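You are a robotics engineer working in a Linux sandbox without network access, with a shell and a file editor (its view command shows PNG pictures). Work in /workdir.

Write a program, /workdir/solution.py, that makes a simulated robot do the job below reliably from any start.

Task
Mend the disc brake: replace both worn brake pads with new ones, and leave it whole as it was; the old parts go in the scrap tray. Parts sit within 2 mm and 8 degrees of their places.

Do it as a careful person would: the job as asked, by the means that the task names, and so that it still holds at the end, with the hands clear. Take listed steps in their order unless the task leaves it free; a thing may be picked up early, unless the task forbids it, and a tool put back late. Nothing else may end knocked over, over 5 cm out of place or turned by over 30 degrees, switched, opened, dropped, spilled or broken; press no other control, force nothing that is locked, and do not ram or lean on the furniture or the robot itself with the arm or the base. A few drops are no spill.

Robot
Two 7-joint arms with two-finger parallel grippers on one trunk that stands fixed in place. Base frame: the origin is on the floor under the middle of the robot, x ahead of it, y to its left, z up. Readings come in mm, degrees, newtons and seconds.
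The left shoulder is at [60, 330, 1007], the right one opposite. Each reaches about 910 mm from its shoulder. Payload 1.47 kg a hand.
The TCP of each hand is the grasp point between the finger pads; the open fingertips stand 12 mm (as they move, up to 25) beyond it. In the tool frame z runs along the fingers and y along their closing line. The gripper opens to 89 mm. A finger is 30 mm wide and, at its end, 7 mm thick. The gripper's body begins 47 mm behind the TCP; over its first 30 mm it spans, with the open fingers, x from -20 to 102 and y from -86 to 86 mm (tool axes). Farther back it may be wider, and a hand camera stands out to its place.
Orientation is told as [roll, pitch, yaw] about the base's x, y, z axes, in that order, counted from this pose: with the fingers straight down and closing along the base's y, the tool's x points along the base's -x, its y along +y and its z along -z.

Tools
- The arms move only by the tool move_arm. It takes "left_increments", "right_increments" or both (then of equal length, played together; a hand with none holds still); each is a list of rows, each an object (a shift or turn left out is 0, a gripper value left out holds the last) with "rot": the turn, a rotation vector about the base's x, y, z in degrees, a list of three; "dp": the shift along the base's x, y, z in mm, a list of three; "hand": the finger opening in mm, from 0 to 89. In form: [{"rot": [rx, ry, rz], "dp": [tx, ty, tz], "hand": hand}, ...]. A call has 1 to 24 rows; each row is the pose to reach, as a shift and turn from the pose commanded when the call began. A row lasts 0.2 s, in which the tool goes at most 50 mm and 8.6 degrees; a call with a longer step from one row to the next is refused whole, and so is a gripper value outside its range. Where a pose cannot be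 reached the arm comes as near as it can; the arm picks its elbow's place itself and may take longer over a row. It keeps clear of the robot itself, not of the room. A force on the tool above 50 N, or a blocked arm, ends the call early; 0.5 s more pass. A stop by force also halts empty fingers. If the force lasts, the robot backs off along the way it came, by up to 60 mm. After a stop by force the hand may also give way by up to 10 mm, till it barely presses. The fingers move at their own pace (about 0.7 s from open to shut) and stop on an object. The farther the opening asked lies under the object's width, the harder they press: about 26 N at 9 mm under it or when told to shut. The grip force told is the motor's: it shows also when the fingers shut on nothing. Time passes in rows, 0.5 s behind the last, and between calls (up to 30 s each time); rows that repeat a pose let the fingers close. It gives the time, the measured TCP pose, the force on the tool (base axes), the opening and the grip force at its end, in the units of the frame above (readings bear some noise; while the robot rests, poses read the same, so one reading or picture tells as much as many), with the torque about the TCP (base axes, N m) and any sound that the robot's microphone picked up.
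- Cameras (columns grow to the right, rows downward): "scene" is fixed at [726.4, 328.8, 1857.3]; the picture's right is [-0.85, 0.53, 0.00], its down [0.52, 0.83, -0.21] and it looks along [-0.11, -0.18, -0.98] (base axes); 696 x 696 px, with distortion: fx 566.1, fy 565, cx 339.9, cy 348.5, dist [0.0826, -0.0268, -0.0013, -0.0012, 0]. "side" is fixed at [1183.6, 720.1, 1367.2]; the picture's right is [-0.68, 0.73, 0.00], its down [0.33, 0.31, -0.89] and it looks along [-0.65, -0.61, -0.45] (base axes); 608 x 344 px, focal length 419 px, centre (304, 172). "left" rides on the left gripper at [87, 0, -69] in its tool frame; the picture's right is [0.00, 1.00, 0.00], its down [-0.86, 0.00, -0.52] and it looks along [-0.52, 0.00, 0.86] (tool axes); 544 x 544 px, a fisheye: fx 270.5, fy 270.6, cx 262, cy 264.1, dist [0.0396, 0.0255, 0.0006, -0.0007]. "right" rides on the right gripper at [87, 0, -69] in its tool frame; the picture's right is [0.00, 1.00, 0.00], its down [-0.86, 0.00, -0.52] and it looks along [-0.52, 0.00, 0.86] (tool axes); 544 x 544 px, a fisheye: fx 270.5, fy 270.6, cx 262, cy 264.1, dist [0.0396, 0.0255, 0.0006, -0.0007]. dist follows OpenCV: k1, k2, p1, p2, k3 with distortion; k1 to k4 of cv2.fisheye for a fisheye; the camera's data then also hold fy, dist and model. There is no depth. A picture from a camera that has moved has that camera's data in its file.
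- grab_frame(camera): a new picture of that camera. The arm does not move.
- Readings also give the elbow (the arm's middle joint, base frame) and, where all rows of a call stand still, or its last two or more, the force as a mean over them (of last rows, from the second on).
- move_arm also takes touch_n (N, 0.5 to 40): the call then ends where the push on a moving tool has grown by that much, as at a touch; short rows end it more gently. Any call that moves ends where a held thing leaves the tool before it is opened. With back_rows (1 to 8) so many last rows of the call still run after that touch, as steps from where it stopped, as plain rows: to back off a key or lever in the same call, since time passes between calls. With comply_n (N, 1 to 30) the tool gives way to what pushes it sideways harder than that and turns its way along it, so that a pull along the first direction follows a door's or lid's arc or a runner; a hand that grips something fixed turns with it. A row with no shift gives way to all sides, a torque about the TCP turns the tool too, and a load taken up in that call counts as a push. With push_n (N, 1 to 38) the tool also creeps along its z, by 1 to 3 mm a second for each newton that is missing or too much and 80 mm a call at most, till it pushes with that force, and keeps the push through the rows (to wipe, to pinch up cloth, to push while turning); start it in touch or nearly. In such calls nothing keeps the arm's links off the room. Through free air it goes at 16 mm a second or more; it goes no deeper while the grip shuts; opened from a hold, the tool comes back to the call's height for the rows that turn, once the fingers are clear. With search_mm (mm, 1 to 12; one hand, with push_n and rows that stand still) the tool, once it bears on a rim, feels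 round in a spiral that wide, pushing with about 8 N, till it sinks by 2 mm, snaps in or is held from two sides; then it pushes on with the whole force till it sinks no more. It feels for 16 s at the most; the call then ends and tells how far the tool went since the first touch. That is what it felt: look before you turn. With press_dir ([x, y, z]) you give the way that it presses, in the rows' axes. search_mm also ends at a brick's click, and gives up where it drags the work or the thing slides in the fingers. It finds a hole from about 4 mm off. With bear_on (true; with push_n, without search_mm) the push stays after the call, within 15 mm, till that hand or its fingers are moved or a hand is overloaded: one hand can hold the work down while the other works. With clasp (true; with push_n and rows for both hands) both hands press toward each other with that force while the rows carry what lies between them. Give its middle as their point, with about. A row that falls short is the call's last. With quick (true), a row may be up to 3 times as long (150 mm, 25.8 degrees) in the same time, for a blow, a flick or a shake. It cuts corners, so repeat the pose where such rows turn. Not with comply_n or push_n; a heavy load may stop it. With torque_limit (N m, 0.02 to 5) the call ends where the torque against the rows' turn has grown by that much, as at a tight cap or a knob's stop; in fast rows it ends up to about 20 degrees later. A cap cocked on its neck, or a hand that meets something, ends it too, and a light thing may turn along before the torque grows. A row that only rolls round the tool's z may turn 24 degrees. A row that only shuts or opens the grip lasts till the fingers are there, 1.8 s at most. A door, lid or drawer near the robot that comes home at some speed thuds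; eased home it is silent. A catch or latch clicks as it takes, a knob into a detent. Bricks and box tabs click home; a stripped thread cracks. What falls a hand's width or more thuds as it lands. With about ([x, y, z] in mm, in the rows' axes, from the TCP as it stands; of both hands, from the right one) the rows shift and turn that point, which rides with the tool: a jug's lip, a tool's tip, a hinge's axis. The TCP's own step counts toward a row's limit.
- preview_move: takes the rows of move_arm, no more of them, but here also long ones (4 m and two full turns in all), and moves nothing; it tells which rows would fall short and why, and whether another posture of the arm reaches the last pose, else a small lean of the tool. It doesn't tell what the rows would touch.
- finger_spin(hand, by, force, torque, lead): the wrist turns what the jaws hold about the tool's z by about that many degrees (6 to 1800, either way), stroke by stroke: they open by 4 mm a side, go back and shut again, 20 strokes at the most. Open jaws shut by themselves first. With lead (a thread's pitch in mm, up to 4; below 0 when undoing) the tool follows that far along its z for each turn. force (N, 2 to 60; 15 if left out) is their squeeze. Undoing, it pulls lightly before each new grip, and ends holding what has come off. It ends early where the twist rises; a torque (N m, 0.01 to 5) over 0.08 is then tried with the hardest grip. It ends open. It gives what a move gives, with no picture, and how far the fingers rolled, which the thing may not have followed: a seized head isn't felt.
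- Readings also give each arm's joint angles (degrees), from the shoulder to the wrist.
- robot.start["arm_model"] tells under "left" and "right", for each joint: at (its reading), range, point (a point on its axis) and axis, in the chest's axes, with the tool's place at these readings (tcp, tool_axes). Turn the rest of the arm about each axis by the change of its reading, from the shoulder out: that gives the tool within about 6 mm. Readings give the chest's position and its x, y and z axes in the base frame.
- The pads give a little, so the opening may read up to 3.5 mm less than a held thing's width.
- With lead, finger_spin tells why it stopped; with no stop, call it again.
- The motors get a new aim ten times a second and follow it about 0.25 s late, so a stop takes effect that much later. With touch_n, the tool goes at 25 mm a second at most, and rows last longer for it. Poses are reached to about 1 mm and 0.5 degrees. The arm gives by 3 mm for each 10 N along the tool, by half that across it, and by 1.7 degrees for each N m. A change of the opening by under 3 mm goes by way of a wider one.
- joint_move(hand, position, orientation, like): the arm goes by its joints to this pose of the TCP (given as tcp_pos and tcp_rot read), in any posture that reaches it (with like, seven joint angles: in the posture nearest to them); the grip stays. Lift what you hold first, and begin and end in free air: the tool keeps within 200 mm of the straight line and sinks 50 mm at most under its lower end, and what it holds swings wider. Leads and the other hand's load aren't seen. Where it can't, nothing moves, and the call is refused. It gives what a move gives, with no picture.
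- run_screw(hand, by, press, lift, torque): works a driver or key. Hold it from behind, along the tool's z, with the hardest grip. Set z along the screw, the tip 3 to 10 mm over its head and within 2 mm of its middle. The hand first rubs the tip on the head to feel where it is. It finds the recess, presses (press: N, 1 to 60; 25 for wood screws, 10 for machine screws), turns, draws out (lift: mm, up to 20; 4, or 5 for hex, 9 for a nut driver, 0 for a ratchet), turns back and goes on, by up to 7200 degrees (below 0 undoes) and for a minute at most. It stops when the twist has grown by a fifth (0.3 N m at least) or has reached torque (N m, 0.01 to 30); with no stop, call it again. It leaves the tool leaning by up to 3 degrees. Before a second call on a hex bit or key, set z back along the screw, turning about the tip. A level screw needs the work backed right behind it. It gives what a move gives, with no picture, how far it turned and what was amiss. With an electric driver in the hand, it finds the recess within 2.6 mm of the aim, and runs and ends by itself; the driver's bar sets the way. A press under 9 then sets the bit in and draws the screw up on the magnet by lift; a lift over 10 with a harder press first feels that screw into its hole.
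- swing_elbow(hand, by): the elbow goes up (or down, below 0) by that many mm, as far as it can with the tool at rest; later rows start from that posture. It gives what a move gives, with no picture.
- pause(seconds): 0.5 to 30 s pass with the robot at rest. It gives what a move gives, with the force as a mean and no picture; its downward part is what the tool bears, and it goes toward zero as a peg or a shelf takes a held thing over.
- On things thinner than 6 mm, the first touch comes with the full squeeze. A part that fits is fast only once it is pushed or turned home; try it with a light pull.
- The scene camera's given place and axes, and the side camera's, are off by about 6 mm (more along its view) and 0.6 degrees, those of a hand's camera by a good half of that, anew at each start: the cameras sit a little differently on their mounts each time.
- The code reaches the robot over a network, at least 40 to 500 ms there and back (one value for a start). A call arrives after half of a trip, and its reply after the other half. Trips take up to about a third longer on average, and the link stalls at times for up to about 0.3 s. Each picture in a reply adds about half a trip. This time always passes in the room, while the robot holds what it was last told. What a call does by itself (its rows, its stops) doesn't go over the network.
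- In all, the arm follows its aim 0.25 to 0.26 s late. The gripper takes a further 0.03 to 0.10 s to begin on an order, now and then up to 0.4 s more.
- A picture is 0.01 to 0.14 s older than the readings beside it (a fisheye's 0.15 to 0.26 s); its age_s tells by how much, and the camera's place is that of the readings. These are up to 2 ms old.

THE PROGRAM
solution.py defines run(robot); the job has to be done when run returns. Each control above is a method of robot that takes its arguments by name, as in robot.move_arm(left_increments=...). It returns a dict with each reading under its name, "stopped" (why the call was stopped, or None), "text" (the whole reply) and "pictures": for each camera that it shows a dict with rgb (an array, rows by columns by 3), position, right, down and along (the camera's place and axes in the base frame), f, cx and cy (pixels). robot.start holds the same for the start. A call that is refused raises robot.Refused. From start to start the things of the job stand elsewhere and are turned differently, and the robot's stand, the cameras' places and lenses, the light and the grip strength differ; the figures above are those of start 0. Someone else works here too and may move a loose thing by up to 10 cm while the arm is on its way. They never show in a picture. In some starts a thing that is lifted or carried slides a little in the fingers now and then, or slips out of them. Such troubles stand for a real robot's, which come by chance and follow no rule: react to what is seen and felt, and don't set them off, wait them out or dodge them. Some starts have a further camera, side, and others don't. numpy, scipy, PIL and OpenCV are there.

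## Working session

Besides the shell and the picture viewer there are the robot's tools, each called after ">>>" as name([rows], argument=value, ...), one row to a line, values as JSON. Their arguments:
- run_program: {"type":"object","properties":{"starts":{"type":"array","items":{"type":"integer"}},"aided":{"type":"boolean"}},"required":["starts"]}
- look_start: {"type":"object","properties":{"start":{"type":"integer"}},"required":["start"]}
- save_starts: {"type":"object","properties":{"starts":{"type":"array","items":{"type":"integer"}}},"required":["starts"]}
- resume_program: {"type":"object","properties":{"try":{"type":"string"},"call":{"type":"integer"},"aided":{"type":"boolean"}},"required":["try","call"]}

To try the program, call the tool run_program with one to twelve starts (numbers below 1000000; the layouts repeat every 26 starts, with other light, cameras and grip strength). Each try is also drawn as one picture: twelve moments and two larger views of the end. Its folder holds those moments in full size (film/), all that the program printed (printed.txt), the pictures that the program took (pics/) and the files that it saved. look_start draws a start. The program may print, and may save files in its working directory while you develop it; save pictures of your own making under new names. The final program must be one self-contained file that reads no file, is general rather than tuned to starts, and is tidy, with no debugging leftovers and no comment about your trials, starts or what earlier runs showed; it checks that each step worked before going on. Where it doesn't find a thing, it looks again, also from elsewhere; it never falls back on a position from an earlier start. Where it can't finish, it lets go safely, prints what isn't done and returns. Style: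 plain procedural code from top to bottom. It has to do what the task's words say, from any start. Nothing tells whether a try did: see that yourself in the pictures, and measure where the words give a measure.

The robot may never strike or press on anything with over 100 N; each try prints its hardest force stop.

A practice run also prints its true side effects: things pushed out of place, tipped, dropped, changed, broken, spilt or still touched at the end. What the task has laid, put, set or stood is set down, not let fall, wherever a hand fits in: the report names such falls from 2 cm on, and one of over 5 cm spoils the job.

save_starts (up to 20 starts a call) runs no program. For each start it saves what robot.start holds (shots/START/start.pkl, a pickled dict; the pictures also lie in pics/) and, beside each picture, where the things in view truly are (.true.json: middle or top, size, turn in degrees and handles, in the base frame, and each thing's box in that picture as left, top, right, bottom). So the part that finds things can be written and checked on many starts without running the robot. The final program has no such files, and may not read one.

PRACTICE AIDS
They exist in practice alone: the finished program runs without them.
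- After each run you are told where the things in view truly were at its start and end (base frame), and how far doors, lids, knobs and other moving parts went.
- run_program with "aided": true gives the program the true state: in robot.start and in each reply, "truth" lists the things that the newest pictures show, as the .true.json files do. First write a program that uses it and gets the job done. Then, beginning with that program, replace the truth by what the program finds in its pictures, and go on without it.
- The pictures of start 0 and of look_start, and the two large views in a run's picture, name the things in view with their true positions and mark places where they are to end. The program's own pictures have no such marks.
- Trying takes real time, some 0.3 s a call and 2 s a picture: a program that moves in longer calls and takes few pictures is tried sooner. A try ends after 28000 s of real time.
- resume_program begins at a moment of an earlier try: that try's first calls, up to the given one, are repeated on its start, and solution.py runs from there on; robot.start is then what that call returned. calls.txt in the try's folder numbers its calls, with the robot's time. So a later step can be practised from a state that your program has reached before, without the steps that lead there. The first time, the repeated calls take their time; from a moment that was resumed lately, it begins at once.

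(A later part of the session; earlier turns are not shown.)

```bash
cd /workdir && ls && ls src && wc -l src/*.py && cat mk.sh && cat src/a_geometry.py src/b_shapes.py
```

```text
ba.py
base.py
dev.py
efit.py
kin.py
lib.py
m003.npy
m006.npy
main.py
mk.sh
o0
o1
p0.pkl
p1.pkl
pics
runs
shots
solution.py
src
start0
t1.py
t10.py
t11.py
t12.py
t13.py
t2.py
t3.py
t4.py
t5.py
t6.py
t7.py
t8.py
t9.py
tail_base.py
tail_collect.py
v
a_geometry.py
b_shapes.py
c_arm.py
d_move.py
e_pictures.py
f_find.py
g_survey.py
h_parts.py
i_plan.py
  138 src/a_geometry.py
   96 src/b_shapes.py
  110 src/c_arm.py
  150 src/d_move.py
  157 src/e_pictures.py
  152 src/f_find.py
   58 src/g_survey.py
  108 src/h_parts.py
  170 src/i_plan.py
 1139 total
#!/bin/bash
cat /workdir/src/[a-y]_*.py > /workdir/main.py
"""Mend the disc brake: pin and spacer out, worn pads to the scrap tray, new pads, spacer and pin in.

Lengths are mm, angles degrees, forces newtons. A pose is a 4x4 matrix. A box is a pose whose last
row holds its half sizes; every solid is a stack of boxes.
"""
import itertools

import cv2
import numpy as np
from scipy.ndimage import gaussian_filter
from scipy.optimize import least_squares
from scipy.sparse.csgraph import dijkstra
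from scipy.spatial.transform import Rotation

X, Y, Z = np.eye(3)
HANDS = ("left", "right")
world = {}


class Trouble(Exception):
    """A step did not work."""


# ---------------------------------------------------------------- poses and boxes

def shift(x, y=0.0, z=0.0):
    poses = np.tile(np.eye(4), np.broadcast(x, y, z).shape + (1, 1))
    poses[..., 0, 3], poses[..., 1, 3], poses[..., 2, 3] = x, y, z
    return poses


def turn(axis, degrees=1.0):
    vectors = np.radians(np.asarray(degrees, float))[..., None] * np.asarray(axis, float)
    poses = np.tile(np.eye(4), (vectors.size // 3, 1, 1))
    poses[:, :3, :3] = Rotation.from_rotvec(vectors.reshape(-1, 3)).as_matrix()
    return poses.reshape(vectors.shape[:-1] + (4, 4))


def nudge(values):
    """Pose from three shifts and a rotation vector."""
    values = np.asarray(values, float)
    return shift(values[..., 0], values[..., 1], values[..., 2]) @ turn(values[..., 3:6])


def inverse(poses):
    return np.linalg.inv(poses)


def carry(pose, points):
    return np.asarray(points, float) @ np.swapaxes(pose[..., :3, :3], -1, -2) + (
        pose[:3, 3] if pose.ndim == 2 else pose[..., None, :3, 3])


def difference(first, second):
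    """Shift and rotation vector, in base axes, that lead from the first pose to the second."""
    rotation = second[..., :3, :3] @ np.swapaxes(first[..., :3, :3], -1, -2)
    vector = Rotation.from_matrix(rotation.reshape(-1, 3, 3)).as_rotvec(degrees=True)
    return second[..., :3, 3] - first[..., :3, 3], vector.reshape(rotation.shape[:-1])


def length(vectors):
    return np.linalg.norm(vectors, axis=-1)


def unit(vectors):
    return vectors / (length(vectors)[..., None] + 1e-12)


def combinations(*choices):
    """One array for each list of choices, running through all their combinations."""
    return np.array(list(itertools.product(*choices)), float).T


def solid(*spans):
    """Boxes from rows of (x0, x1, y0, y1, z0, z1)."""
    spans = np.array(spans, float).reshape(-1, 3, 2)
    boxes = shift(*spans.mean(2).T)
    boxes[:, 3, :3] = np.abs(spans[..., 1] - spans[..., 0]) / 2
    return boxes


def placed(poses, boxes):
    moved = np.empty(np.broadcast_shapes(poses[..., None, :, :].shape, boxes.shape))
    moved[..., :3, :] = poses[..., None, :3, :3] @ boxes[..., :3, :]
    moved[..., :3, 3] += poses[..., None, :3, 3]
    moved[..., 3, :] = boxes[..., 3, :]
    return moved


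def grown(boxes, margin):
    boxes = boxes.copy()
    boxes[..., 3, :3] += margin
    return boxes


def join(*solids):
    return np.concatenate([np.empty((0, 4, 4)), *solids])


def clearance(moving, fixed, enough=30.0):
    """Least gap between each of the moving solids and the fixed one, by separating axes."""
    gaps = np.full(len(moving), float(enough))
    local = np.einsum("nkc,mca->nkma", moving[..., :3, 3], fixed[:, :3, :3], optimize=True)
    local -= np.einsum("mc,mca->ma", fixed[:, :3, 3], fixed[:, :3, :3])
    apart = length(np.maximum(np.abs(local) - fixed[:, 3, :3], 0))
    n, k, m = np.nonzero(apart < length(moving[..., 3, :3])[..., None] + enough)
    t, ha, hb = local[n, k, m], fixed[m, 3, :3], moving[n, k, 3, :3]
    R = np.swapaxes(fixed[m, :3, :3], 1, 2) @ moving[n, k, :3, :3]
    A = np.abs(R)
    best = (np.abs(t) - ha - (A * hb[:, None]).sum(2)).max(1)
    best = np.maximum(best, (np.abs((t[..., None] * R).sum(1)) - hb - (A * ha[..., None]).sum(1)).max(1))
    near = best < enough
    n, t, ha, hb, R, A, best = (a[near] for a in (n, t, ha, hb, R, A, best))
    one, two = [1, 2, 0], [2, 0, 1]
    across = (np.abs(t[:, two, None] * R[:, one] - t[:, one, None] * R[:, two])
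              - ha[:, one, None] * A[:, two] - ha[:, two, None] * A[:, one]
              - hb[:, None, one] * A[:, :, two] - hb[:, None, two] * A[:, :, one])
    across = np.where(A < 0.999, across / np.sqrt(np.maximum(1 - R * R, 1e-6)), -np.inf)
    np.minimum.at(gaps, n, np.maximum(best, across.max((1, 2), initial=-np.inf)))
    return gaps


def trace(origins, directions, boxes):
    """Where each ray enters and leaves each box, in lengths of its direction."""
    enter, leave = -np.inf, np.inf
    for k in range(3):
        axis, half = boxes[:, :3, k], boxes[:, 3, k]
        start = origins @ axis.T - (boxes[:, :3, 3] * axis).sum(1)
        rate = 1 / (directions @ axis.T + 1e-9)
        middle, spread = -start * rate, half * np.abs(rate)
        enter, leave = np.maximum(enter, middle - spread), np.minimum(leave, middle + spread)
    return enter, leave


def hidden(points, eye, boxes):
    enter, leave = trace(points, eye - points, grown(boxes, -0.15))
    return ((enter < leave) & (leave > 0) & (enter < 1)).any(-1)


# ---------------------------------------------------------------- what the things look like
# The brake's x is the way the pin goes in. Each part is gripped across its y.

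def rod(start, end, radius):
    return join(*placed(turn(X, [0, 45, 90, 135]), solid((start, end, -radius, radius, -0.41 * radius, 0.41 * radius))))


def spots(spacing, *spans):
    """Points spread evenly through the spans."""
    points = []
    for span in np.array(spans, float).reshape(-1, 3, 2):
        counts = np.maximum(np.round((span[:, 1] - span[:, 0]) / spacing), 1)
        points.append(combinations(*[low + (np.arange(n) + 0.5) / n * (high - low) for (low, high), n in zip(span, counts)]).T)
    return np.concatenate(points)


def pattern(*patches):
    """Points and their colours from pairs of a colour and its points."""
    return (np.concatenate([points for _, points in patches]),
            np.concatenate([np.tile(np.log(np.array(colour) + 8.0), (len(points), 1)) for colour, points in patches]))


def around(x, y, width):
    return [(-x - width, x + width, y, y + width, 0, 0), (-x - width, x + width, -y - width, -y, 0, 0),
            (x, x + width, -y, y, 0, 0), (-x - width, -x, -y, y, 0, 0)]


BENCH_HEIGHT = 820.0
TALLEST, CLUTTER = 275.0, 32.0
WOOD, GREY, RED, NAVY = (190, 155, 110), (100, 100, 105), (210, 50, 45), (55, 75, 115)
YELLOW, GREEN, PAPER = (195, 150, 30), (35, 85, 30), (195, 180, 160)

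BRAKE = join(*placed(shift(0.0, np.array([-40, 40])) @ turn(Y, -90), rod(8, 70, 8.5)),
             solid((-35, 35, -65, 65, 0, 8), (6.5, 20.5, -27.5, 27.5, 63, 88), (-20.5, -6.5, -27.5, 27.5, 63, 88),
                   (-9, 9, 17.5, 50, 63, 88), (-9, 9, -50, -17.5, 63, 88),
                   (6.5, 18, -5.7, 5.7, 88, 101), (-18, -6.5, -5.7, 5.7, 88, 101)))
RACK = solid((-154, 24, -44, 44, 0, 8),
             (-90, -86, -19.5, 19.5, 8, 19), (-81.2, -77.2, -19.5, 19.5, 8, 23.2),
             (-46, -42, -19.5, 19.5, 8, 19), (-37.2, -33.2, -19.5, 19.5, 8, 23.2),
             (-1, 3, -17.6, 17.6, 8, 27), (6.6, 10.6, -17.6, 17.6, 8, 27),
             (-142, -136.3, -11.7, 11.7, 8, 15.4), (-142, -136.3, 6.3, 11.7, 15, 18.2), (-142, -136.3, -11.7, -6.3, 15, 18.2),
             (-120, -114.3, -11.7, 11.7, 8, 19), (-120, -114.3, 2.4, 8, 19, 22.4), (-120, -114.3, -8, -2.4, 19, 22.4))
RACK_BESIDE_BRAKE = shift(0.0, -125.0)
BOLTS = {"brake": combinations((-27, 27), (-57, 57), [8.3]).T, "rack": combinations((-147, 17), (-37, 37), [8.3]).T}
TRAY = solid((-55, 55, -40, 40, 0, 4), (-55, 55, 37, 40, 0, 30), (-55, 55, -40, -37, 0, 30),
             (52, 55, -40, 40, 0, 30), (-55, -52, -40, 40, 0, 30))
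BOARD = shift(0.0, 0.0, 3.0) @ turn(X, -30)
LEAFLET = join(placed(BOARD, solid((-218, 218, -8, 14, 0, 312))), solid((-215, 215, -5, 198, 0, 5), (-160, 160, 110, 198, 0, 190)))
BOTTLE = solid((-48, 48, -48, 48, 0, 160), (-66, 66, -66, 66, 160, 230))
FURNITURE = {"brake": BRAKE, "rack": RACK, "tray": TRAY, "leaflet": LEAFLET, "bottle": BOTTLE}
TRUNK = solid((-130, 140, -420, 420, -400, -262), (-80, 20, -45, 45, -262, 600))

BRAKE_PATTERN = pattern((RED, spots(6, (-6, 6, -13, 13, 126, 126))), (NAVY, spots(10, (-33, 33, -62, 62, 8, 8))),
                        (WOOD, spots(12, (-50, -38, -68, 80, 0, 0), (38, 50, -68, 80, 0, 0), (-38, 38, 68, 80, 0, 0))))
RACK_PATTERN = pattern((GREY, spots(10, *around(75, 30, 10)) + [-65, -125, 8]), (WOOD, spots(10, *around(93, 48, 10)) + [-65, -125, 0]))
TRAY_PATTERN = pattern((YELLOW, spots(10, (-52, 52, -37, 37, 4, 4), *np.array(around(50, 35, 4)) + [0, 0, 0, 0, 28, 28])),
                       (WOOD, spots(10, *around(60, 45, 12))))
BOTTLE_PATTERN = pattern((GREEN, spots(12, (-18, 18, -18, 18, 10, 150))), (WOOD, spots(25, *around(50, 50, 25))))
DRAWINGS = [(-190, -78, 160, 200), (-168, -100, 200, 250), (-52, 52, 20, 55), (-32, 32, 55, 122), (72, 195, 30, 97),
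            (-35, 35, 150, 175), (-20, 20, 175, 232), (100, 168, 148, 172), (113, 155, 172, 232),
            (-175, -95, 20, 48), (-160, -108, 48, 100)]
SHEET = spots(16, (-208, 208, 0, 0, 0, 296))
INK = np.array([(SHEET[:, 0] > a) & (SHEET[:, 0] < b) & (SHEET[:, 2] > c) & (SHEET[:, 2] < d) for a, b, c, d in DRAWINGS])
LEAFLET_PATTERN = pattern(((35, 42, 58), carry(BOARD, SHEET[INK[:5].any(0)])), ((105, 105, 108), carry(BOARD, SHEET[INK[5:].any(0)])),
                          (PAPER, carry(BOARD, SHEET[~INK.any(0)])))


def pad(colour, lining):
    fins = [(0, 11.5, y - 1, y + 1, 32, 42) for y in np.linspace(-16, 16, 8)]
    plate = (0, 1.6, -17, 17, 0, 33)
    return dict(kind="pad", colour=colour, coloured=2, width=34.0, grip=(0, 11.5, 0, 0, 32, 42), lead=(0, 0, 0), rests=(-95, 73),
                boxes=solid(plate, (0, 11.5, -17, 17, 32, 42), (-lining, 0, -14.5, 14.5, 0.5, 17.5)),
                looks=grown(solid(plate, (0, 2.4, -17, 17, 32, 42), *fins), -0.15))


# For each part: the first few of its boxes have its colour; grip is the face that the fingers take, lead the point
# that goes in first, rests the leans about y at which it lies still, and looks the shape whose edges are fitted.
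SPACER = solid((-1.4, 1.4, -13, 13, 0, 39), (-7, 7, -14, 14, 38, 52))
PARTS = {"first new pad": pad("blue", 2.4), "second new pad": pad("blue", 2.4),
         "first worn pad": pad("brown", 1.0), "second worn pad": pad("brown", 1.0),
         "spacer": dict(kind="spacer", colour="red", coloured=2, width=28.0, grip=(-6, 6, 0, 0, 39, 51), lead=(0, 0, 0),
                        rests=(-82, 82), boxes=SPACER, looks=grown(SPACER, -0.15)),
         "pin": dict(kind="pin", colour="yellow", coloured=1, width=11.0, grip=(-12, 0, 0, 0, -2, 2), lead=(33, 0, 0),
                     rests=(6,), boxes=solid((-12, 0, -5.5, 5.5, -5.2, 5.2), (0, 35, -2, 2, -2, 2)),
                     looks=join(rod(-11.8, 0, 5.2), rod(-1, 32, 1.9)))}
NEW_PADS, WORN_PADS = list(PARTS)[:2], list(PARTS)[2:4]

# For each fixture and kind of part: the seated poses, the way out of them, and the steps in which to feel for the opening.
EITHER_WAY = turn(Z, [0, 180])
SEATS = {("brake", "pad"): (EITHER_WAY @ shift(4.5, 0, 70), 45 * Z, (0.55 * X, 0.6 * Y)),
         ("brake", "spacer"): (EITHER_WAY @ shift(0, 0, 74), 42 * Z, (0.5 * X, 0.6 * Y)),
         ("brake", "pin"): (shift([-17.5], 0, 95), -40 * X, (0.6 * Z, 0.6 * Y)),
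         ("rack", "pad"): (join(*[shift(x, 0, 8) @ EITHER_WAY @ shift(0.4) for x in (-83.6, -39.6)]), 20 * Z, (0.45 * X, 0 * Y)),
         ("rack", "spacer"): (shift(4.8, 0, 8) @ EITHER_WAY, 24 * Z, (0.45 * X, 0 * Y)),
         ("rack", "pin"): (shift([-133], 0, 21.3), 10 * Z, (0 * X, 0.7 * Y))}
```

```bash
cd /workdir && cat src/c_arm.py src/d_move.py
```

```text
# ---------------------------------------------------------------- the arms

def tip_length(opening):
    """How far the fingertips stand beyond the TCP."""
    return np.sqrt(55.0 ** 2 - (opening / 2 - 9) ** 2) - 29.7


def gripper(opening, widest=0.0):
    """The hand in the tool frame, with the room that the fingers sweep when they open to widest."""
    tip, inner, outer = tip_length(opening), opening / 2, max(opening, widest) / 2
    finger = [(12.5, 7, tip - 11, tip), (15, 7, tip - 11, tip - 2.5), (15, 13, tip - 40, tip - 11),
              (16, 19, tip - 62, tip - 40)]
    return solid(*[(-x, x, side * inner, side * (outer + y), z0, z1) for x, y, z0, z1 in finger for side in (-1, 1)],
                 (-22, 22, -outer - 47, outer + 47, -80, tip - 62), (-32, 32, -58, 58, -110, -43),
                 (-42, 42, -60, 60, -190, -110), (-66, -30, -27, 27, -122, -78),
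                 (64, 114, -22, 22, -102, -56), (30, 85, -16, 16, -130, -80))


def link(start, end, across, half_width, half_depth, overhang):
    along = unit(end - start)
    across = unit(across - along * (across @ along))
    box = shift(*(start + end) / 2)
    box[:3, :3] = np.stack([along, across, np.cross(along, across)], 1)
    box[3, :3] = length(end - start) / 2 + overhang, half_width, half_depth
    return box


def build_arm(model, chest):
    points, axes = carry(chest, model["point"]), unit(np.array(model["axis"]) @ chest[:3, :3].T)
    twists = np.zeros((7, 4, 4))
    twists[:, :3, :3] = np.cross(np.eye(3), axes[:, None])
    twists[:, :3, 3] = np.cross(points, axes)
    tool = shift(*model["tcp"])
    tool[:3, :3] = Rotation.from_matrix(np.array(model["tool_axes"]).T).as_matrix()
    tool = chest @ tool
    shoulder, elbow, wrist, flange = points[1], points[3], points[5], points[6]
    links = np.array([link(shoulder, elbow, axes[3], 105, 70, 50), link(elbow, wrist, axes[5], 100, 75, 45),
                      link(wrist - 40 * tool[:3, 2], flange + 20 * tool[:3, 2], axes[5], 55, 55, 40)])
    limits = np.array(model["range"]) + [10, -10]
    limits[3] = 37, 160
    return dict(at=np.array(model["at"]), limits=limits, points=points, axes=axes,
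                twists=twists, tool=tool, links=links, mount=np.zeros(6), calibrated=False, holds=None)


def link_frames(hand, joints):
    arm = world[hand]
    angles = np.radians(joints - arm["at"])[..., None, None]
    frames = np.eye(4) + np.sin(angles) * arm["twists"] + (1 - np.cos(angles)) * (arm["twists"] @ arm["twists"])
    for i in range(1, 7):
        frames[:, i] = frames[:, i - 1] @ frames[:, i]
    return frames


def tool_at(hand, joints):
    return link_frames(hand, joints)[:, 6] @ world[hand]["tool"]


def arm_boxes(hand, joints):
    frames = link_frames(hand, joints)[:, [2, 4, 5]]
    return placed(frames, world[hand]["links"][:, None])[:, :, 0]


def solve(hand, targets, joints, steps, level_elbow=0):
    """Joint angles for the targets, by least change from those given, and whether each is reached within limits.

    During the first level_elbow steps the elbow is drawn up over the line from shoulder to wrist.
    """
    arm, joints = world[hand], np.array(joints, float)
    for step in range(steps + 1):
        frames = link_frames(hand, joints)
        tools = frames[:, 6] @ arm["tool"]
        offset, twist = difference(tools, targets)
        error = np.hstack([offset, 200 * np.radians(twist)])
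        if step == steps:
            break
        axes = (frames[..., :3, :3] @ arm["axes"][..., None])[..., 0]
        points = (frames[..., :3, :3] @ arm["points"][..., None])[..., 0] + frames[..., :3, 3]
        rates = np.concatenate([np.cross(axes, tools[:, None, :3, 3] - points), 200 * axes], 2)
        wish = -np.radians(joints) * np.eye(7)[2] * (step < level_elbow)
        error -= (wish[..., None] * rates).sum(1)
        gram = np.swapaxes(rates, 1, 2) @ rates + 60 * np.eye(6)
        change = np.degrees(wish + (rates @ np.linalg.solve(gram, error[..., None]))[..., 0])
        joints += change * np.minimum(1, 25 / (np.abs(change).max(1, keepdims=True) + 1e-9))
        if step < level_elbow:
            joints[:, 6] = (joints[:, 6] + 180) % 360 - 180
    return joints, (length(error) < 0.5) & (limit_margin(hand, joints) > 0)


def limit_margin(hand, joints):
    low, high = world[hand]["limits"].T
    return np.minimum(joints - low, high - joints).min(1)


def postures(hand, targets):
    """The elbow-up posture for each tool pose, and whether there is one."""
    arm = world[hand]
    to_wrist = carry(targets, [[0, 0, -247]])[:, 0] - arm["points"][0]
    joints = np.tile([0.0, 10, 0, 90, 0, 70, 0], (len(targets), 1))
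    joints[:, 0] = np.degrees(np.arctan2(to_wrist[:, 1], to_wrist[:, 0])) * np.sign(arm["axes"][0, 2])
    frames = link_frames(hand, joints)[:, 6]
    joints[:, 6] = (difference(frames @ arm["tool"], targets)[1] * (frames[:, :3, :3] @ arm["axes"][6])).sum(1)
    joints, reached = solve(hand, targets, joints, 16, level_elbow=12)
    return joints, reached & (np.abs(joints[:, 2]) < 45) & (np.abs(joints[:, 4]) < 130)


def arm_clearance(hand, joints, load, fixed, enough=30.0):
    """Least gap between the fixed solid and the arm with the load, which is given in the tool frame."""
    return clearance(np.concatenate([arm_boxes(hand, joints), placed(tool_at(hand, joints), load)], 1), fixed, enough)


# ---------------------------------------------------------------- moving

DOWNWARD = np.diag([-1.0, 1.0, -1.0, 1.0])
FREE_AIR = 10.0


def tool_pose(hand):
    pose = shift(*world["readings"][hand + "_tcp_pos"])
    pose[:3, :3] = Rotation.from_euler("xyz", world["readings"][hand + "_tcp_rot"], degrees=True).as_matrix()
    return pose @ DOWNWARD


def opening_of(hand):
    return world["readings"][hand + "_gripper_width"]


def joints_of(hand):
    return np.array(world["readings"][hand + "_joint angles"], float)


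def whole_arm(hand):
    return join(arm_boxes(hand, joints_of(hand)[None])[0], placed(tool_pose(hand), gripper(opening_of(hand))))


def part_boxes(name):
    return PARTS[name]["boxes"]


def surroundings(without=()):
    """Everything that is known to be on the bench, and the bench itself."""
    things = [placed(world[name], boxes) for name, boxes in FURNITURE.items()
              if world.get(name) is not None and name not in without]
    things += [placed(pose, part_boxes(name)) for name, pose in world["parts"].items() if name not in without]
    return join(solid((-2000, 2000, -2000, 2000, 0, world["bench"])), *things)


def no_go(without=()):
    """What a travelling arm keeps clear of: the known things, the trunk, and the layer in which unknown things may lie."""
    layer = solid((200, 2000, -2000, 2000, 0, world["bench"] + (CLUTTER if world["surveyed"] else TALLEST)))
    return join(surroundings(without), placed(world["chest"], TRUNK), layer)


def other_hand(hand):
    return HANDS[1 - HANDS.index(hand)]


def obstacles(hand):
    return join(no_go(), grown(whole_arm(other_hand(hand)), 25))


def load_of(hand):
    """The hand and what it holds, in the tool frame."""
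    name = world[hand]["holds"]
    return join(gripper(opening_of(hand)), placed(inverse(world[hand]["grasp"]), part_boxes(name)) if name else join())


def note(reply, hand, aim):
    """Keep a reply's readings and the pose that the hand is now told to hold. True if the move ran to its end."""
    world["readings"] = reply
    world[hand]["aim"] = tool_pose(hand) if reply["stopped"] else aim
    return not reply["stopped"]


def slide(hand, target, step=25.0, opening=None, rest=2, **options):
    """Move the tool straight to the target, step mm a row, and rest there. True if nothing stopped it."""
    while True:
        start = world[hand]["aim"]
        offset, twist = difference(start, target)
        count = int(max(1, np.ceil(length(offset) / step), np.ceil(length(twist) / 5)))
        shares = (np.minimum(np.arange(1, count + rest + 1), count) / count)[:24]
        rows = [{"dp": (share * offset).tolist(), "rot": (share * twist).tolist()} for share in shares]
        if opening is not None:
            rows = [dict(row, hand=float(opening)) for row in rows]
        aim = shift(*start[:3, 3] + shares[-1] * offset) @ turn(shares[-1] * twist) @ shift(*-start[:3, 3]) @ start
        if not note(world["robot"].move_arm(**{hand + "_increments": rows}, **options), hand, aim):
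            return False
        if shares[-1] == 1:
            return True


def set_opening(hand, opening):
    slide(hand, world[hand]["aim"], opening=opening, rest=1)


def hop_is_free(hand, start, end, load, fixed, margin):
    joints = np.linspace(start, end, int(np.abs(end - start) @ [0.9, 0.9, 0.5, 0.7, 0.4, 0.4, 0.2]) + 3)
    path = tool_at(hand, joints)[:, :3, 3]
    if length(path - np.linspace(path[0], path[-1], len(path))).max() > 120 or path[:, 2].min() < min(path[[0, -1], 2]) - 30:
        return False
    return all(arm_clearance(hand, some, load, fixed, margin + 1).min() >= margin for some in (joints[::5], joints))


def route(hand, goal):
    """Postures that lead to the goal posture through free air, staying low; None if there are none."""
    start, load, fixed = joints_of(hand), load_of(hand), obstacles(hand)
    margin = min(FREE_AIR, arm_clearance(hand, np.array([start, goal]), load, fixed).min() - 1.5)
    share, rise, inward, sideways = combinations((0, 0.33, 0.67, 1), (0, 25, 55, 100, 160, 230, 300), (0, 90), (0, -90, 90))
    seeds = start + share[:, None] * (goal - start)
    tools = tool_at(hand, seeds)
    outward = unit((tools[:, :3, 3] - world[hand]["points"][0]) * [1, 1, 0])
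    offsets = rise[:, None] * Z - inward[:, None] * outward + sideways[:, None] * np.cross(Z, outward)
    vias, reached = solve(hand, shift(*offsets.T) @ tools, seeds, 10)
    nodes = np.vstack([start, goal, vias[reached & (arm_clearance(hand, vias, load, fixed) > FREE_AIR + 3)]])
    places = tool_at(hand, nodes)[:, :3, 3]
    costs = length(places[:, None] - places) + np.abs(nodes[:, None] - nodes).max(2) / 2 + 60
    free = set()
    for _ in range(1500):
        before = dijkstra(costs, indices=1, return_predecessors=True)[1]
        if before[0] < 0:
            break
        path = [0]
        while path[-1] != 1:
            path.append(before[path[-1]])
        for a, b in zip(path, path[1:]):
            if (a, b) not in free and not hop_is_free(hand, nodes[a], nodes[b], load, fixed, margin):
                costs[a, b] = costs[b, a] = np.inf
                break
            free.add((a, b))
        else:
            return nodes[path[1:]]
    return None


def travel(hand, goal, pose=None):
    """Bring the arm to the goal posture, whose tool pose may be given more exactly."""
    path = route(hand, goal)
    if path is None:
        raise Trouble("there is no free way for the %s arm" % hand)
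    poses = tool_at(hand, path)
    if pose is not None:
        poses[-1] = pose
    for joints, aim in zip(path, poses):
        angles = Rotation.from_matrix((aim @ DOWNWARD)[:3, :3]).as_euler("xyz", degrees=True)
        try:
            reply = world["robot"].joint_move(hand=hand, position=aim[:3, 3].tolist(), orientation=angles.tolist(),
                                              like=joints.tolist())
        except world["robot"].Refused as refusal:
            raise Trouble("the %s arm refused a move: %s" % (hand, refusal))
        if not note(reply, hand, aim):
            raise Trouble("the %s arm was stopped on its way: %s" % (hand, reply["stopped"]))


def stand_by(hand):
    """Bring the hand up beside its shoulder, out of the other's way."""
    side = np.sign(world[hand]["points"][0, 1])
    pose = shift(*world[hand]["points"][0] + [230, 110 * side, 0]) @ turn(Z, 60 * side) @ DOWNWARD
    pose[2, 3] = world["bench"] + TALLEST + 100
    travel(hand, postures(hand, pose[None])[0][0])
```

```bash
cd /workdir && cat src/e_pictures.py src/f_find.py
```

```text
# ---------------------------------------------------------------- pictures

def make_view(camera, picture):
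    place = carry(tool_pose(camera), world[camera]["lens"]) if camera in HANDS else picture["position"]
    view = dict(picture, camera=camera, given=shift(*place))
    axes = np.stack([picture["right"], picture["down"], picture["along"]], 1)
    view["given"][:3, :3] = Rotation.from_matrix(axes).as_matrix()
    view["focal"] = np.array([picture["f"], picture.get("fy", picture["f"])])
    view["centre"] = np.array([picture["cx"], picture["cy"]])
    view["tone"] = 16 * np.sqrt(picture["rgb"].astype(np.float32))
    view["log"] = np.log(cv2.GaussianBlur(picture["rgb"].astype(np.float32), (0, 0), 0.7) + 8)
    view["robot"] = join(*[placed(tool_pose(hand), gripper(opening_of(hand))[:10]) if hand == camera else whole_arm(hand)
                           for hand in HANDS])
    rows, columns = picture["rgb"].shape[:2]
    grid = combinations(range(2, rows, 4), range(2, columns, 4)).T[:, ::-1]
    free = ~covers(view, grid, view["robot"]) & (rays(view, grid) @ view["given"][:3, 2] > 0.42)
    view["free"] = cv2.resize(np.uint8(free).reshape(len(range(2, rows, 4)), -1), (columns, rows), interpolation=cv2.INTER_NEAREST)
    return view


def take_picture(camera):
    return make_view(camera, world["robot"].grab_frame(camera=camera)["pictures"][camera])


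def eye_pose(view, mount=None):
    if view["camera"] not in HANDS:
        return view["given"]
    return view["given"] @ nudge(world[view["camera"]]["mount"] if mount is None else mount)


def fisheye_radius(view, angle):
    return angle * np.polyval([*view["dist"][::-1], 1], angle ** 2)


def project(view, points, mount=None):
    """Pixels of points; those outside the lens's field land far off the picture."""
    local = carry(inverse(eye_pose(view, mount)), points)
    radius = length(local[..., :2])[..., None] + 1e-9
    angle = np.arctan2(radius, local[..., 2:])
    if view.get("model") == "fisheye":
        flat = local[..., :2] / radius * fisheye_radius(view, angle)
    else:
        k1, k2, p1, p2, k3 = view.get("dist", np.zeros(5))
        flat = local[..., :2] / radius * np.tan(np.minimum(angle, 1.05))
        square = (flat ** 2).sum(-1, keepdims=True)
        flat = flat * (np.polyval([k3, k2, k1, 1], square) + 2 * (flat @ [p2, p1])[..., None]) + square * [p2, p1]
        flat = np.where(angle < 1.05, flat, 99.0)
    return flat * view["focal"] + view["centre"]


def rays(view, pixels):
    flat = (np.asarray(pixels, float) - view["centre"]) / view["focal"]
    if view.get("model") == "fisheye":
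        table = np.linspace(0, 1.5, 1500)
        angle = np.interp(length(flat), fisheye_radius(view, table), table)[:, None]
        local = np.hstack([unit(flat) * np.sin(angle), np.cos(angle)])
    else:
        flat = cv2.undistortPoints(flat[:, None], np.eye(3), np.array(view.get("dist", np.zeros(5))))[:, 0]
        local = unit(np.hstack([flat, np.ones((len(flat), 1))]))
    return local @ eye_pose(view)[:3, :3].T


def on_level(view, pixels, height):
    """Where the pixels' rays meet a level plane."""
    eye, directions = eye_pose(view)[:3, 3], rays(view, pixels)
    return eye + directions * (height - eye[2]) / np.minimum(directions[:, 2:], -1e-3)


def inside(view, pixels, border=4):
    return ((pixels > border) & (pixels < np.array(view["rgb"].shape[1::-1]) - 1 - border)).all(-1)


def sample(image, pixels, how=cv2.INTER_LINEAR):
    count = pixels.size // 2
    table = np.resize(pixels.astype(np.float32), (count // 256 + 1, 256, 2)) if count else np.zeros((1, 1, 2), np.float32)
    values = cv2.remap(image, table, None, how, borderMode=cv2.BORDER_REPLICATE)
    return values.reshape((-1,) + image.shape[2:])[:count].reshape(pixels.shape[:-1] + image.shape[2:])


def box_points(boxes, index, where):
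    chosen = boxes[index]
    return (chosen[:, :3, :3] @ (where * chosen[:, 3, :3])[..., None])[..., 0] + chosen[:, :3, 3]


def outer_edges(boxes):
    """Spots along the solid's outer edges: their box, their place in it (-1 to 1) and the edge's axis."""
    index, where, axes = [], [], []
    for k, axis, corner in itertools.product(range(len(boxes)), range(3), itertools.product((-1, 1), repeat=2)):
        count = int(np.clip(boxes[k, 3, axis] * 1.3, 1, 14))
        for along in ((np.arange(count) + 0.5) / count - 0.5) * 1.6:
            index.append(k)
            where.append(np.insert(np.array(corner, float), axis, along))
            axes.append(axis)
    index, where, axes = np.array(index), np.array(where), np.array(axes)
    outer = np.ones(len(index), bool)
    for side in (1, 2):
        step = 0.3 * (np.eye(3)[(axes + side) % 3] - np.eye(3)[(axes - side) % 3])
        beside = box_points(boxes, index, where * (1 + step / boxes[index, 3, :3]))
        local = np.einsum("nmc,mca->nma", beside[:, None] - boxes[:, :3, 3], boxes[:, :3, :3])
        outer &= ~(np.abs(local) < boxes[:, 3, :3]).all(2).any(1)
    return index[outer], where[outer], axes[outer]


def covers(view, pixels, boxes):
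    enter, leave = trace(eye_pose(view)[:3, 3], rays(view, pixels), boxes)
    return ((enter < leave) & (leave > 0)).any(1)


def outline(view, boxes, points, directions, others):
    """Which of the edge spots lie in sight on the solid's outline, with their pixels and normals."""
    pixels = project(view, points)
    normals = unit(project(view, points + 0.2 * directions) - pixels)[:, ::-1] * [-1, 1]
    shown = inside(view, pixels) & ~hidden(points, eye_pose(view)[:3, 3], join(boxes, others, view["robot"]))
    shown &= covers(view, pixels + 0.3 * normals, boxes) != covers(view, pixels - 0.3 * normals, boxes)
    return np.nonzero(shown)[0], pixels[shown], normals[shown]


def find_edges(view, pixels, normals, reach):
    """The picture's edge within reach of each pixel along its normal, and whether there is one."""
    tangents = normals[:, ::-1] * [-1, 1]
    offsets = np.arange(-reach - 1, reach + 1.01, 0.25)
    lines = pixels[:, None] + normals[:, None] * offsets[:, None]
    profile = sum(sample(view["tone"], lines + side * tangents[:, None], cv2.INTER_CUBIC) for side in (-1, 0, 1)) / 3
    slope, offsets = length(profile[:, 4:] - profile[:, :-4]), offsets[2:-2]
    best = (slope * np.exp(-0.5 * (offsets / reach) ** 2)).argmax(1)
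    peak = slope[np.arange(len(best)), best]
    weights = np.maximum(slope - 0.6 * peak[:, None], 0) * (np.abs(offsets - offsets[best, None]) < 1.3)
    offset = (weights @ offsets) / (weights.sum(1) + 1e-9)
    return pixels + normals * offset[:, None], (peak > 7) & (best > 0) & (best < len(offsets) - 1)


def fit_edges(views, model, values, stiffness, others, reaches=(4, 3, 2, 1.5, 1.5)):
    """Adjust values till the edges of the boxes model(values) lie on those in the pictures.

    Returns the values and the share of the edges in view that were met.
    """
    first = values = np.array(values, float)
    index, where, axes = outer_edges(model(values))
    for reach in reaches:
        boxes, matches, in_view = model(values), [], 0
        points = box_points(boxes, index, where)
        for view in views:
            shown, pixels, normals = outline(view, boxes, points, boxes[index, :3, axes], others)
            pixels, found = find_edges(view, pixels, normals, reach)
            matches.append((view, shown[found], pixels[found], normals[found]))
            in_view += len(shown)

        def misses(trial):
            spots = box_points(model(trial), index, where)
            return np.concatenate([((project(view, spots[chosen]) - pixels) * normals).sum(1)
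                                   for view, chosen, pixels, normals in matches] + [stiffness * (trial - first)])

        result = least_squares(misses, values, loss="cauchy", f_scale=reach / 4, max_nfev=12)
        values = result.x
    return values, (np.abs(result.fun[:-len(values)]) < 0.6).sum() / max(in_view, 40)


# ---------------------------------------------------------------- finding the fixtures

def tints(logs):
    """Redness, blueness and, with less weight, brightness of log colours."""
    return logs @ np.array([[1, 0, 0], [-1, -1, 0.4], [0, 1, 0]], np.float32)


def colour_map(view, colour):
    """How surely, from 0 to 1, each pixel has this colour."""
    red, green, blue = np.moveaxis(view["log"], 2, 0)
    lead = {"red": np.minimum(red - green - 0.62, red - blue - 0.55),
            "brown": np.minimum(2 * (0.26 - np.abs(red - green - 0.59)), 5.0 - red),
            "yellow": np.minimum(green - blue - 0.62, 0.4 - np.abs(red - green - 0.15)),
            "wood": np.minimum(3 * (0.16 - np.abs(red - green - 0.2)), 2 * (0.22 - np.abs(green - blue - 0.35))),
            "green": np.minimum(green - red - 0.2, green - blue - 0.15),
            "dull blue": blue - red - 0.32,
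            "blue": np.maximum(blue - red - 0.92, np.minimum(blue - red - 0.22, 3 * (blue - 5.38)))}[colour]
    return np.clip(0.5 + lead / 0.3, 0, 1)


def colour_patches(view, colour, height, smallest, largest):
    """Middles of the patches of this colour, taken to be at this height, whose size in mm² fits."""
    _, _, stats, middles = cv2.connectedComponentsWithStats(np.uint8(colour_map(view, colour) > 0.5))
    if len(middles) < 2:
        return np.empty((0, 3))
    points = on_level(view, middles[1:], height)
    areas = stats[1:, 4] * (length(points - eye_pose(view)[:3, 3]) / view["f"]) ** 2
    return points[(areas > smallest) & (areas < largest) & (length(points[:, :2]) < 1300)]


def standing(places):
    """Poses on the bench from rows of x, y and yaw."""
    places = np.asarray(places, float)
    return shift(places[..., 0], places[..., 1], world["bench"]) @ turn(Z, places[..., 2])


def likeness(views, marks, poses, face=None):
    """How well each pose of a colour pattern agrees with the views: the correlations, summed."""
    points, expected = carry(poses, marks[0]), tints(marks[1])
    total = np.zeros(len(poses))
    for view in views:
        pixels = project(view, points)
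        weights = (inside(view, pixels) * sample(view["free"], pixels))[..., None]
        count = weights.sum(1, keepdims=True) + 1e-6
        seen, meant = ((values - (values * weights).sum(1, keepdims=True) / count) * weights
                       for values in (tints(sample(view["log"], pixels)), expected))
        spread = ((seen ** 2).sum((1, 2)) + 0.02 * count.ravel()) * ((expected - expected.mean(0)) ** 2).sum()
        score = np.maximum((seen * meant).sum((1, 2)), 0) / np.sqrt(spread)
        if face is not None:
            score *= (unit(eye_pose(view)[:3, 3] - points.mean(1)) * (poses[:, :3, :3] @ face)).sum(1) > 0.1
        total += score ** 3
    return total ** (1 / 3)


def best_place(views, patterns, places, step, face=None):
    """The place (x, y, yaw), at or near one of those given, at which the patterns fit best; and how well."""
    if not len(places):
        return None, 0.0
    moves = combinations((0, -1, 1), (0, -1, 1), (0, -1, 1)).T * step
    for keep, scale in ((8, 1), (6, 0.6), (4, 0.6), (2, 0.3), (1, 0.3), (1, 0.15), (1, 0)):
        scores = np.concatenate([np.mean([likeness(views, marks, standing(some), face) for marks in patterns], 0)
                                 for some in np.array_split(places, len(places) // 500 + 1)])
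        order = np.argsort(-scores)[:keep]
        best, places = places[order[0]], np.unique((places[order, None] + scale * moves).reshape(-1, 3), axis=0)
    return best, scores.max()


def places_from_colour(views, colour, height, sizes, yaws):
    points = np.concatenate([colour_patches(view, colour, world["bench"] + height, *sizes) for view in views])
    return np.array([(x, y, yaw) for x, y, _ in points for yaw in yaws])


def find_brake(views):
    places = places_from_colour(views, "red", 122, (60, 1500), range(-180, 180, 8))
    place, score = best_place(views, [BRAKE_PATTERN, RACK_PATTERN], places, (6, 6, 4))
    return (standing(place), score) if score > 0.6 else (None, score)


def find_tray(views):
    places = places_from_colour(views, "yellow", 18, (1500, 20000), range(0, 180, 10))
    place, score = best_place(views, [TRAY_PATTERN], places, (12, 12, 6))
    return (standing(place), score) if score > 0.6 else (None, score)


def find_bottle(views):
    places = np.concatenate([places_from_colour(views, "green", height, (800, 15000), [0]).reshape(-1, 3) for height in (40, 80, 120)])
    place, score = best_place(views, [BOTTLE_PATTERN], places, (15, 15, 0))
    return (standing(place), score) if score > 0.6 else (None, score)


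def find_leaflet(views):
    brake = world["brake"]
    x, y, yaw = combinations(range(-300, 301, 20), range(200, 601, 20), range(-120, -59, 8))
    places = np.c_[carry(brake, np.c_[x, y, 0 * x])[:, :2], yaw + np.degrees(np.arctan2(brake[1, 0], brake[0, 0]))]
    place, score = best_place(views, [LEAFLET_PATTERN], places, (12, 12, 4), face=-BOARD[:3, 1])
    return (standing(place), score) if score > 0.45 else (None, score)


def find_bolt(view, point, reach):
    """Pixel of the bright bolt head within reach of the point, or None."""
    steps = np.arange(-3 * (reach + 5), 3 * (reach + 5) + 1) / 3
    x, y = np.meshgrid(steps, steps)
    pixels = project(view, point + np.stack([x, y, 0 * x], -1))
    patch = sample(view["rgb"].min(2).astype(np.float32), pixels, cv2.INTER_CUBIC)
    middle = slice(3 * reach, -3 * reach)
    disc = np.clip(5 - 1.5 * np.hypot(x, y)[middle, middle], 0, 1).astype(np.float32)
    scores = cv2.matchTemplate(patch, disc, cv2.TM_CCOEFF_NORMED)
    row, column = np.unravel_index(scores.argmax(), scores.shape)
    if scores[row, column] < 0.72 or min(row, column) == 0 or max(row, column) == 6 * reach:
        return None
    fine = [(after - before) / (4 * peak - 2 * before - 2 * after)
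            for before, peak, after in (scores[row, column - 1:column + 2], scores[row - 1:row + 2, column])]
    pixel = project(view, point + np.append((np.array([column, row]) + fine) / 3 - reach, 0))
    return pixel if inside(view, pixel, 12) else None


def calibrate(hand, views):
    """Fit the camera's mount and the places of brake and rack to the eight bolts. True if they agree."""
    def fixtures(values):
        brake = world["brake"] @ shift(*values[6:9]) @ turn(Z, values[9])
        return brake, brake @ RACK_BESIDE_BRAKE @ shift(*values[10:12]) @ turn(Z, values[12])

    def bolts(values):
        return np.concatenate([carry(pose, BOLTS[name]) for name, pose in zip(BOLTS, fixtures(values))])

    values = np.append(world[hand]["mount"], np.zeros(7))
    stiffness = np.repeat([0.03, 0.3, 0.01, 0.5, 0.01, 0.6, 1.2], [3, 3, 2, 1, 1, 2, 1])
    for reach in (12, 6, 2):
        points, found = bolts(values), []
        standing_there = join(*map(placed, fixtures(values), (BRAKE, RACK)))
        for view in views:
            shown = ~hidden(points, eye_pose(view)[:3, 3], join(view["robot"], standing_there))
            found += [(view, k, find_bolt(view, points[k], reach)) for k in np.nonzero(shown)[0]]
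        found = [entry for entry in found if entry[2] is not None]

        def misses(trial):
            heads = bolts(trial)
            return np.concatenate([project(view, heads[k], trial[:6]) - pixel for view, k, pixel in found] + [stiffness * trial])

        result = least_squares(misses, values, loss="soft_l1" if reach > 6 else "cauchy", f_scale=reach / 5)
        values = result.x
        world[hand]["mount"] = values[:6]
    met = np.array([k for _, k, _ in found], int)[length(result.fun[:-13].reshape(-1, 2)) < 0.9]
    world['dbg']=(found,result.fun)
    print("CAL", len(found), len(met), np.median(np.abs(result.fun[:-13])).round(3), values.round(2))
    if min((met < 4).sum(), (met >= 4).sum()) < 8 or len(set(met)) < 6:
        return False
    world["brake"], world["rack"] = fixtures(values)
    world["bench"] = world["brake"][2, 3]
    return True
```

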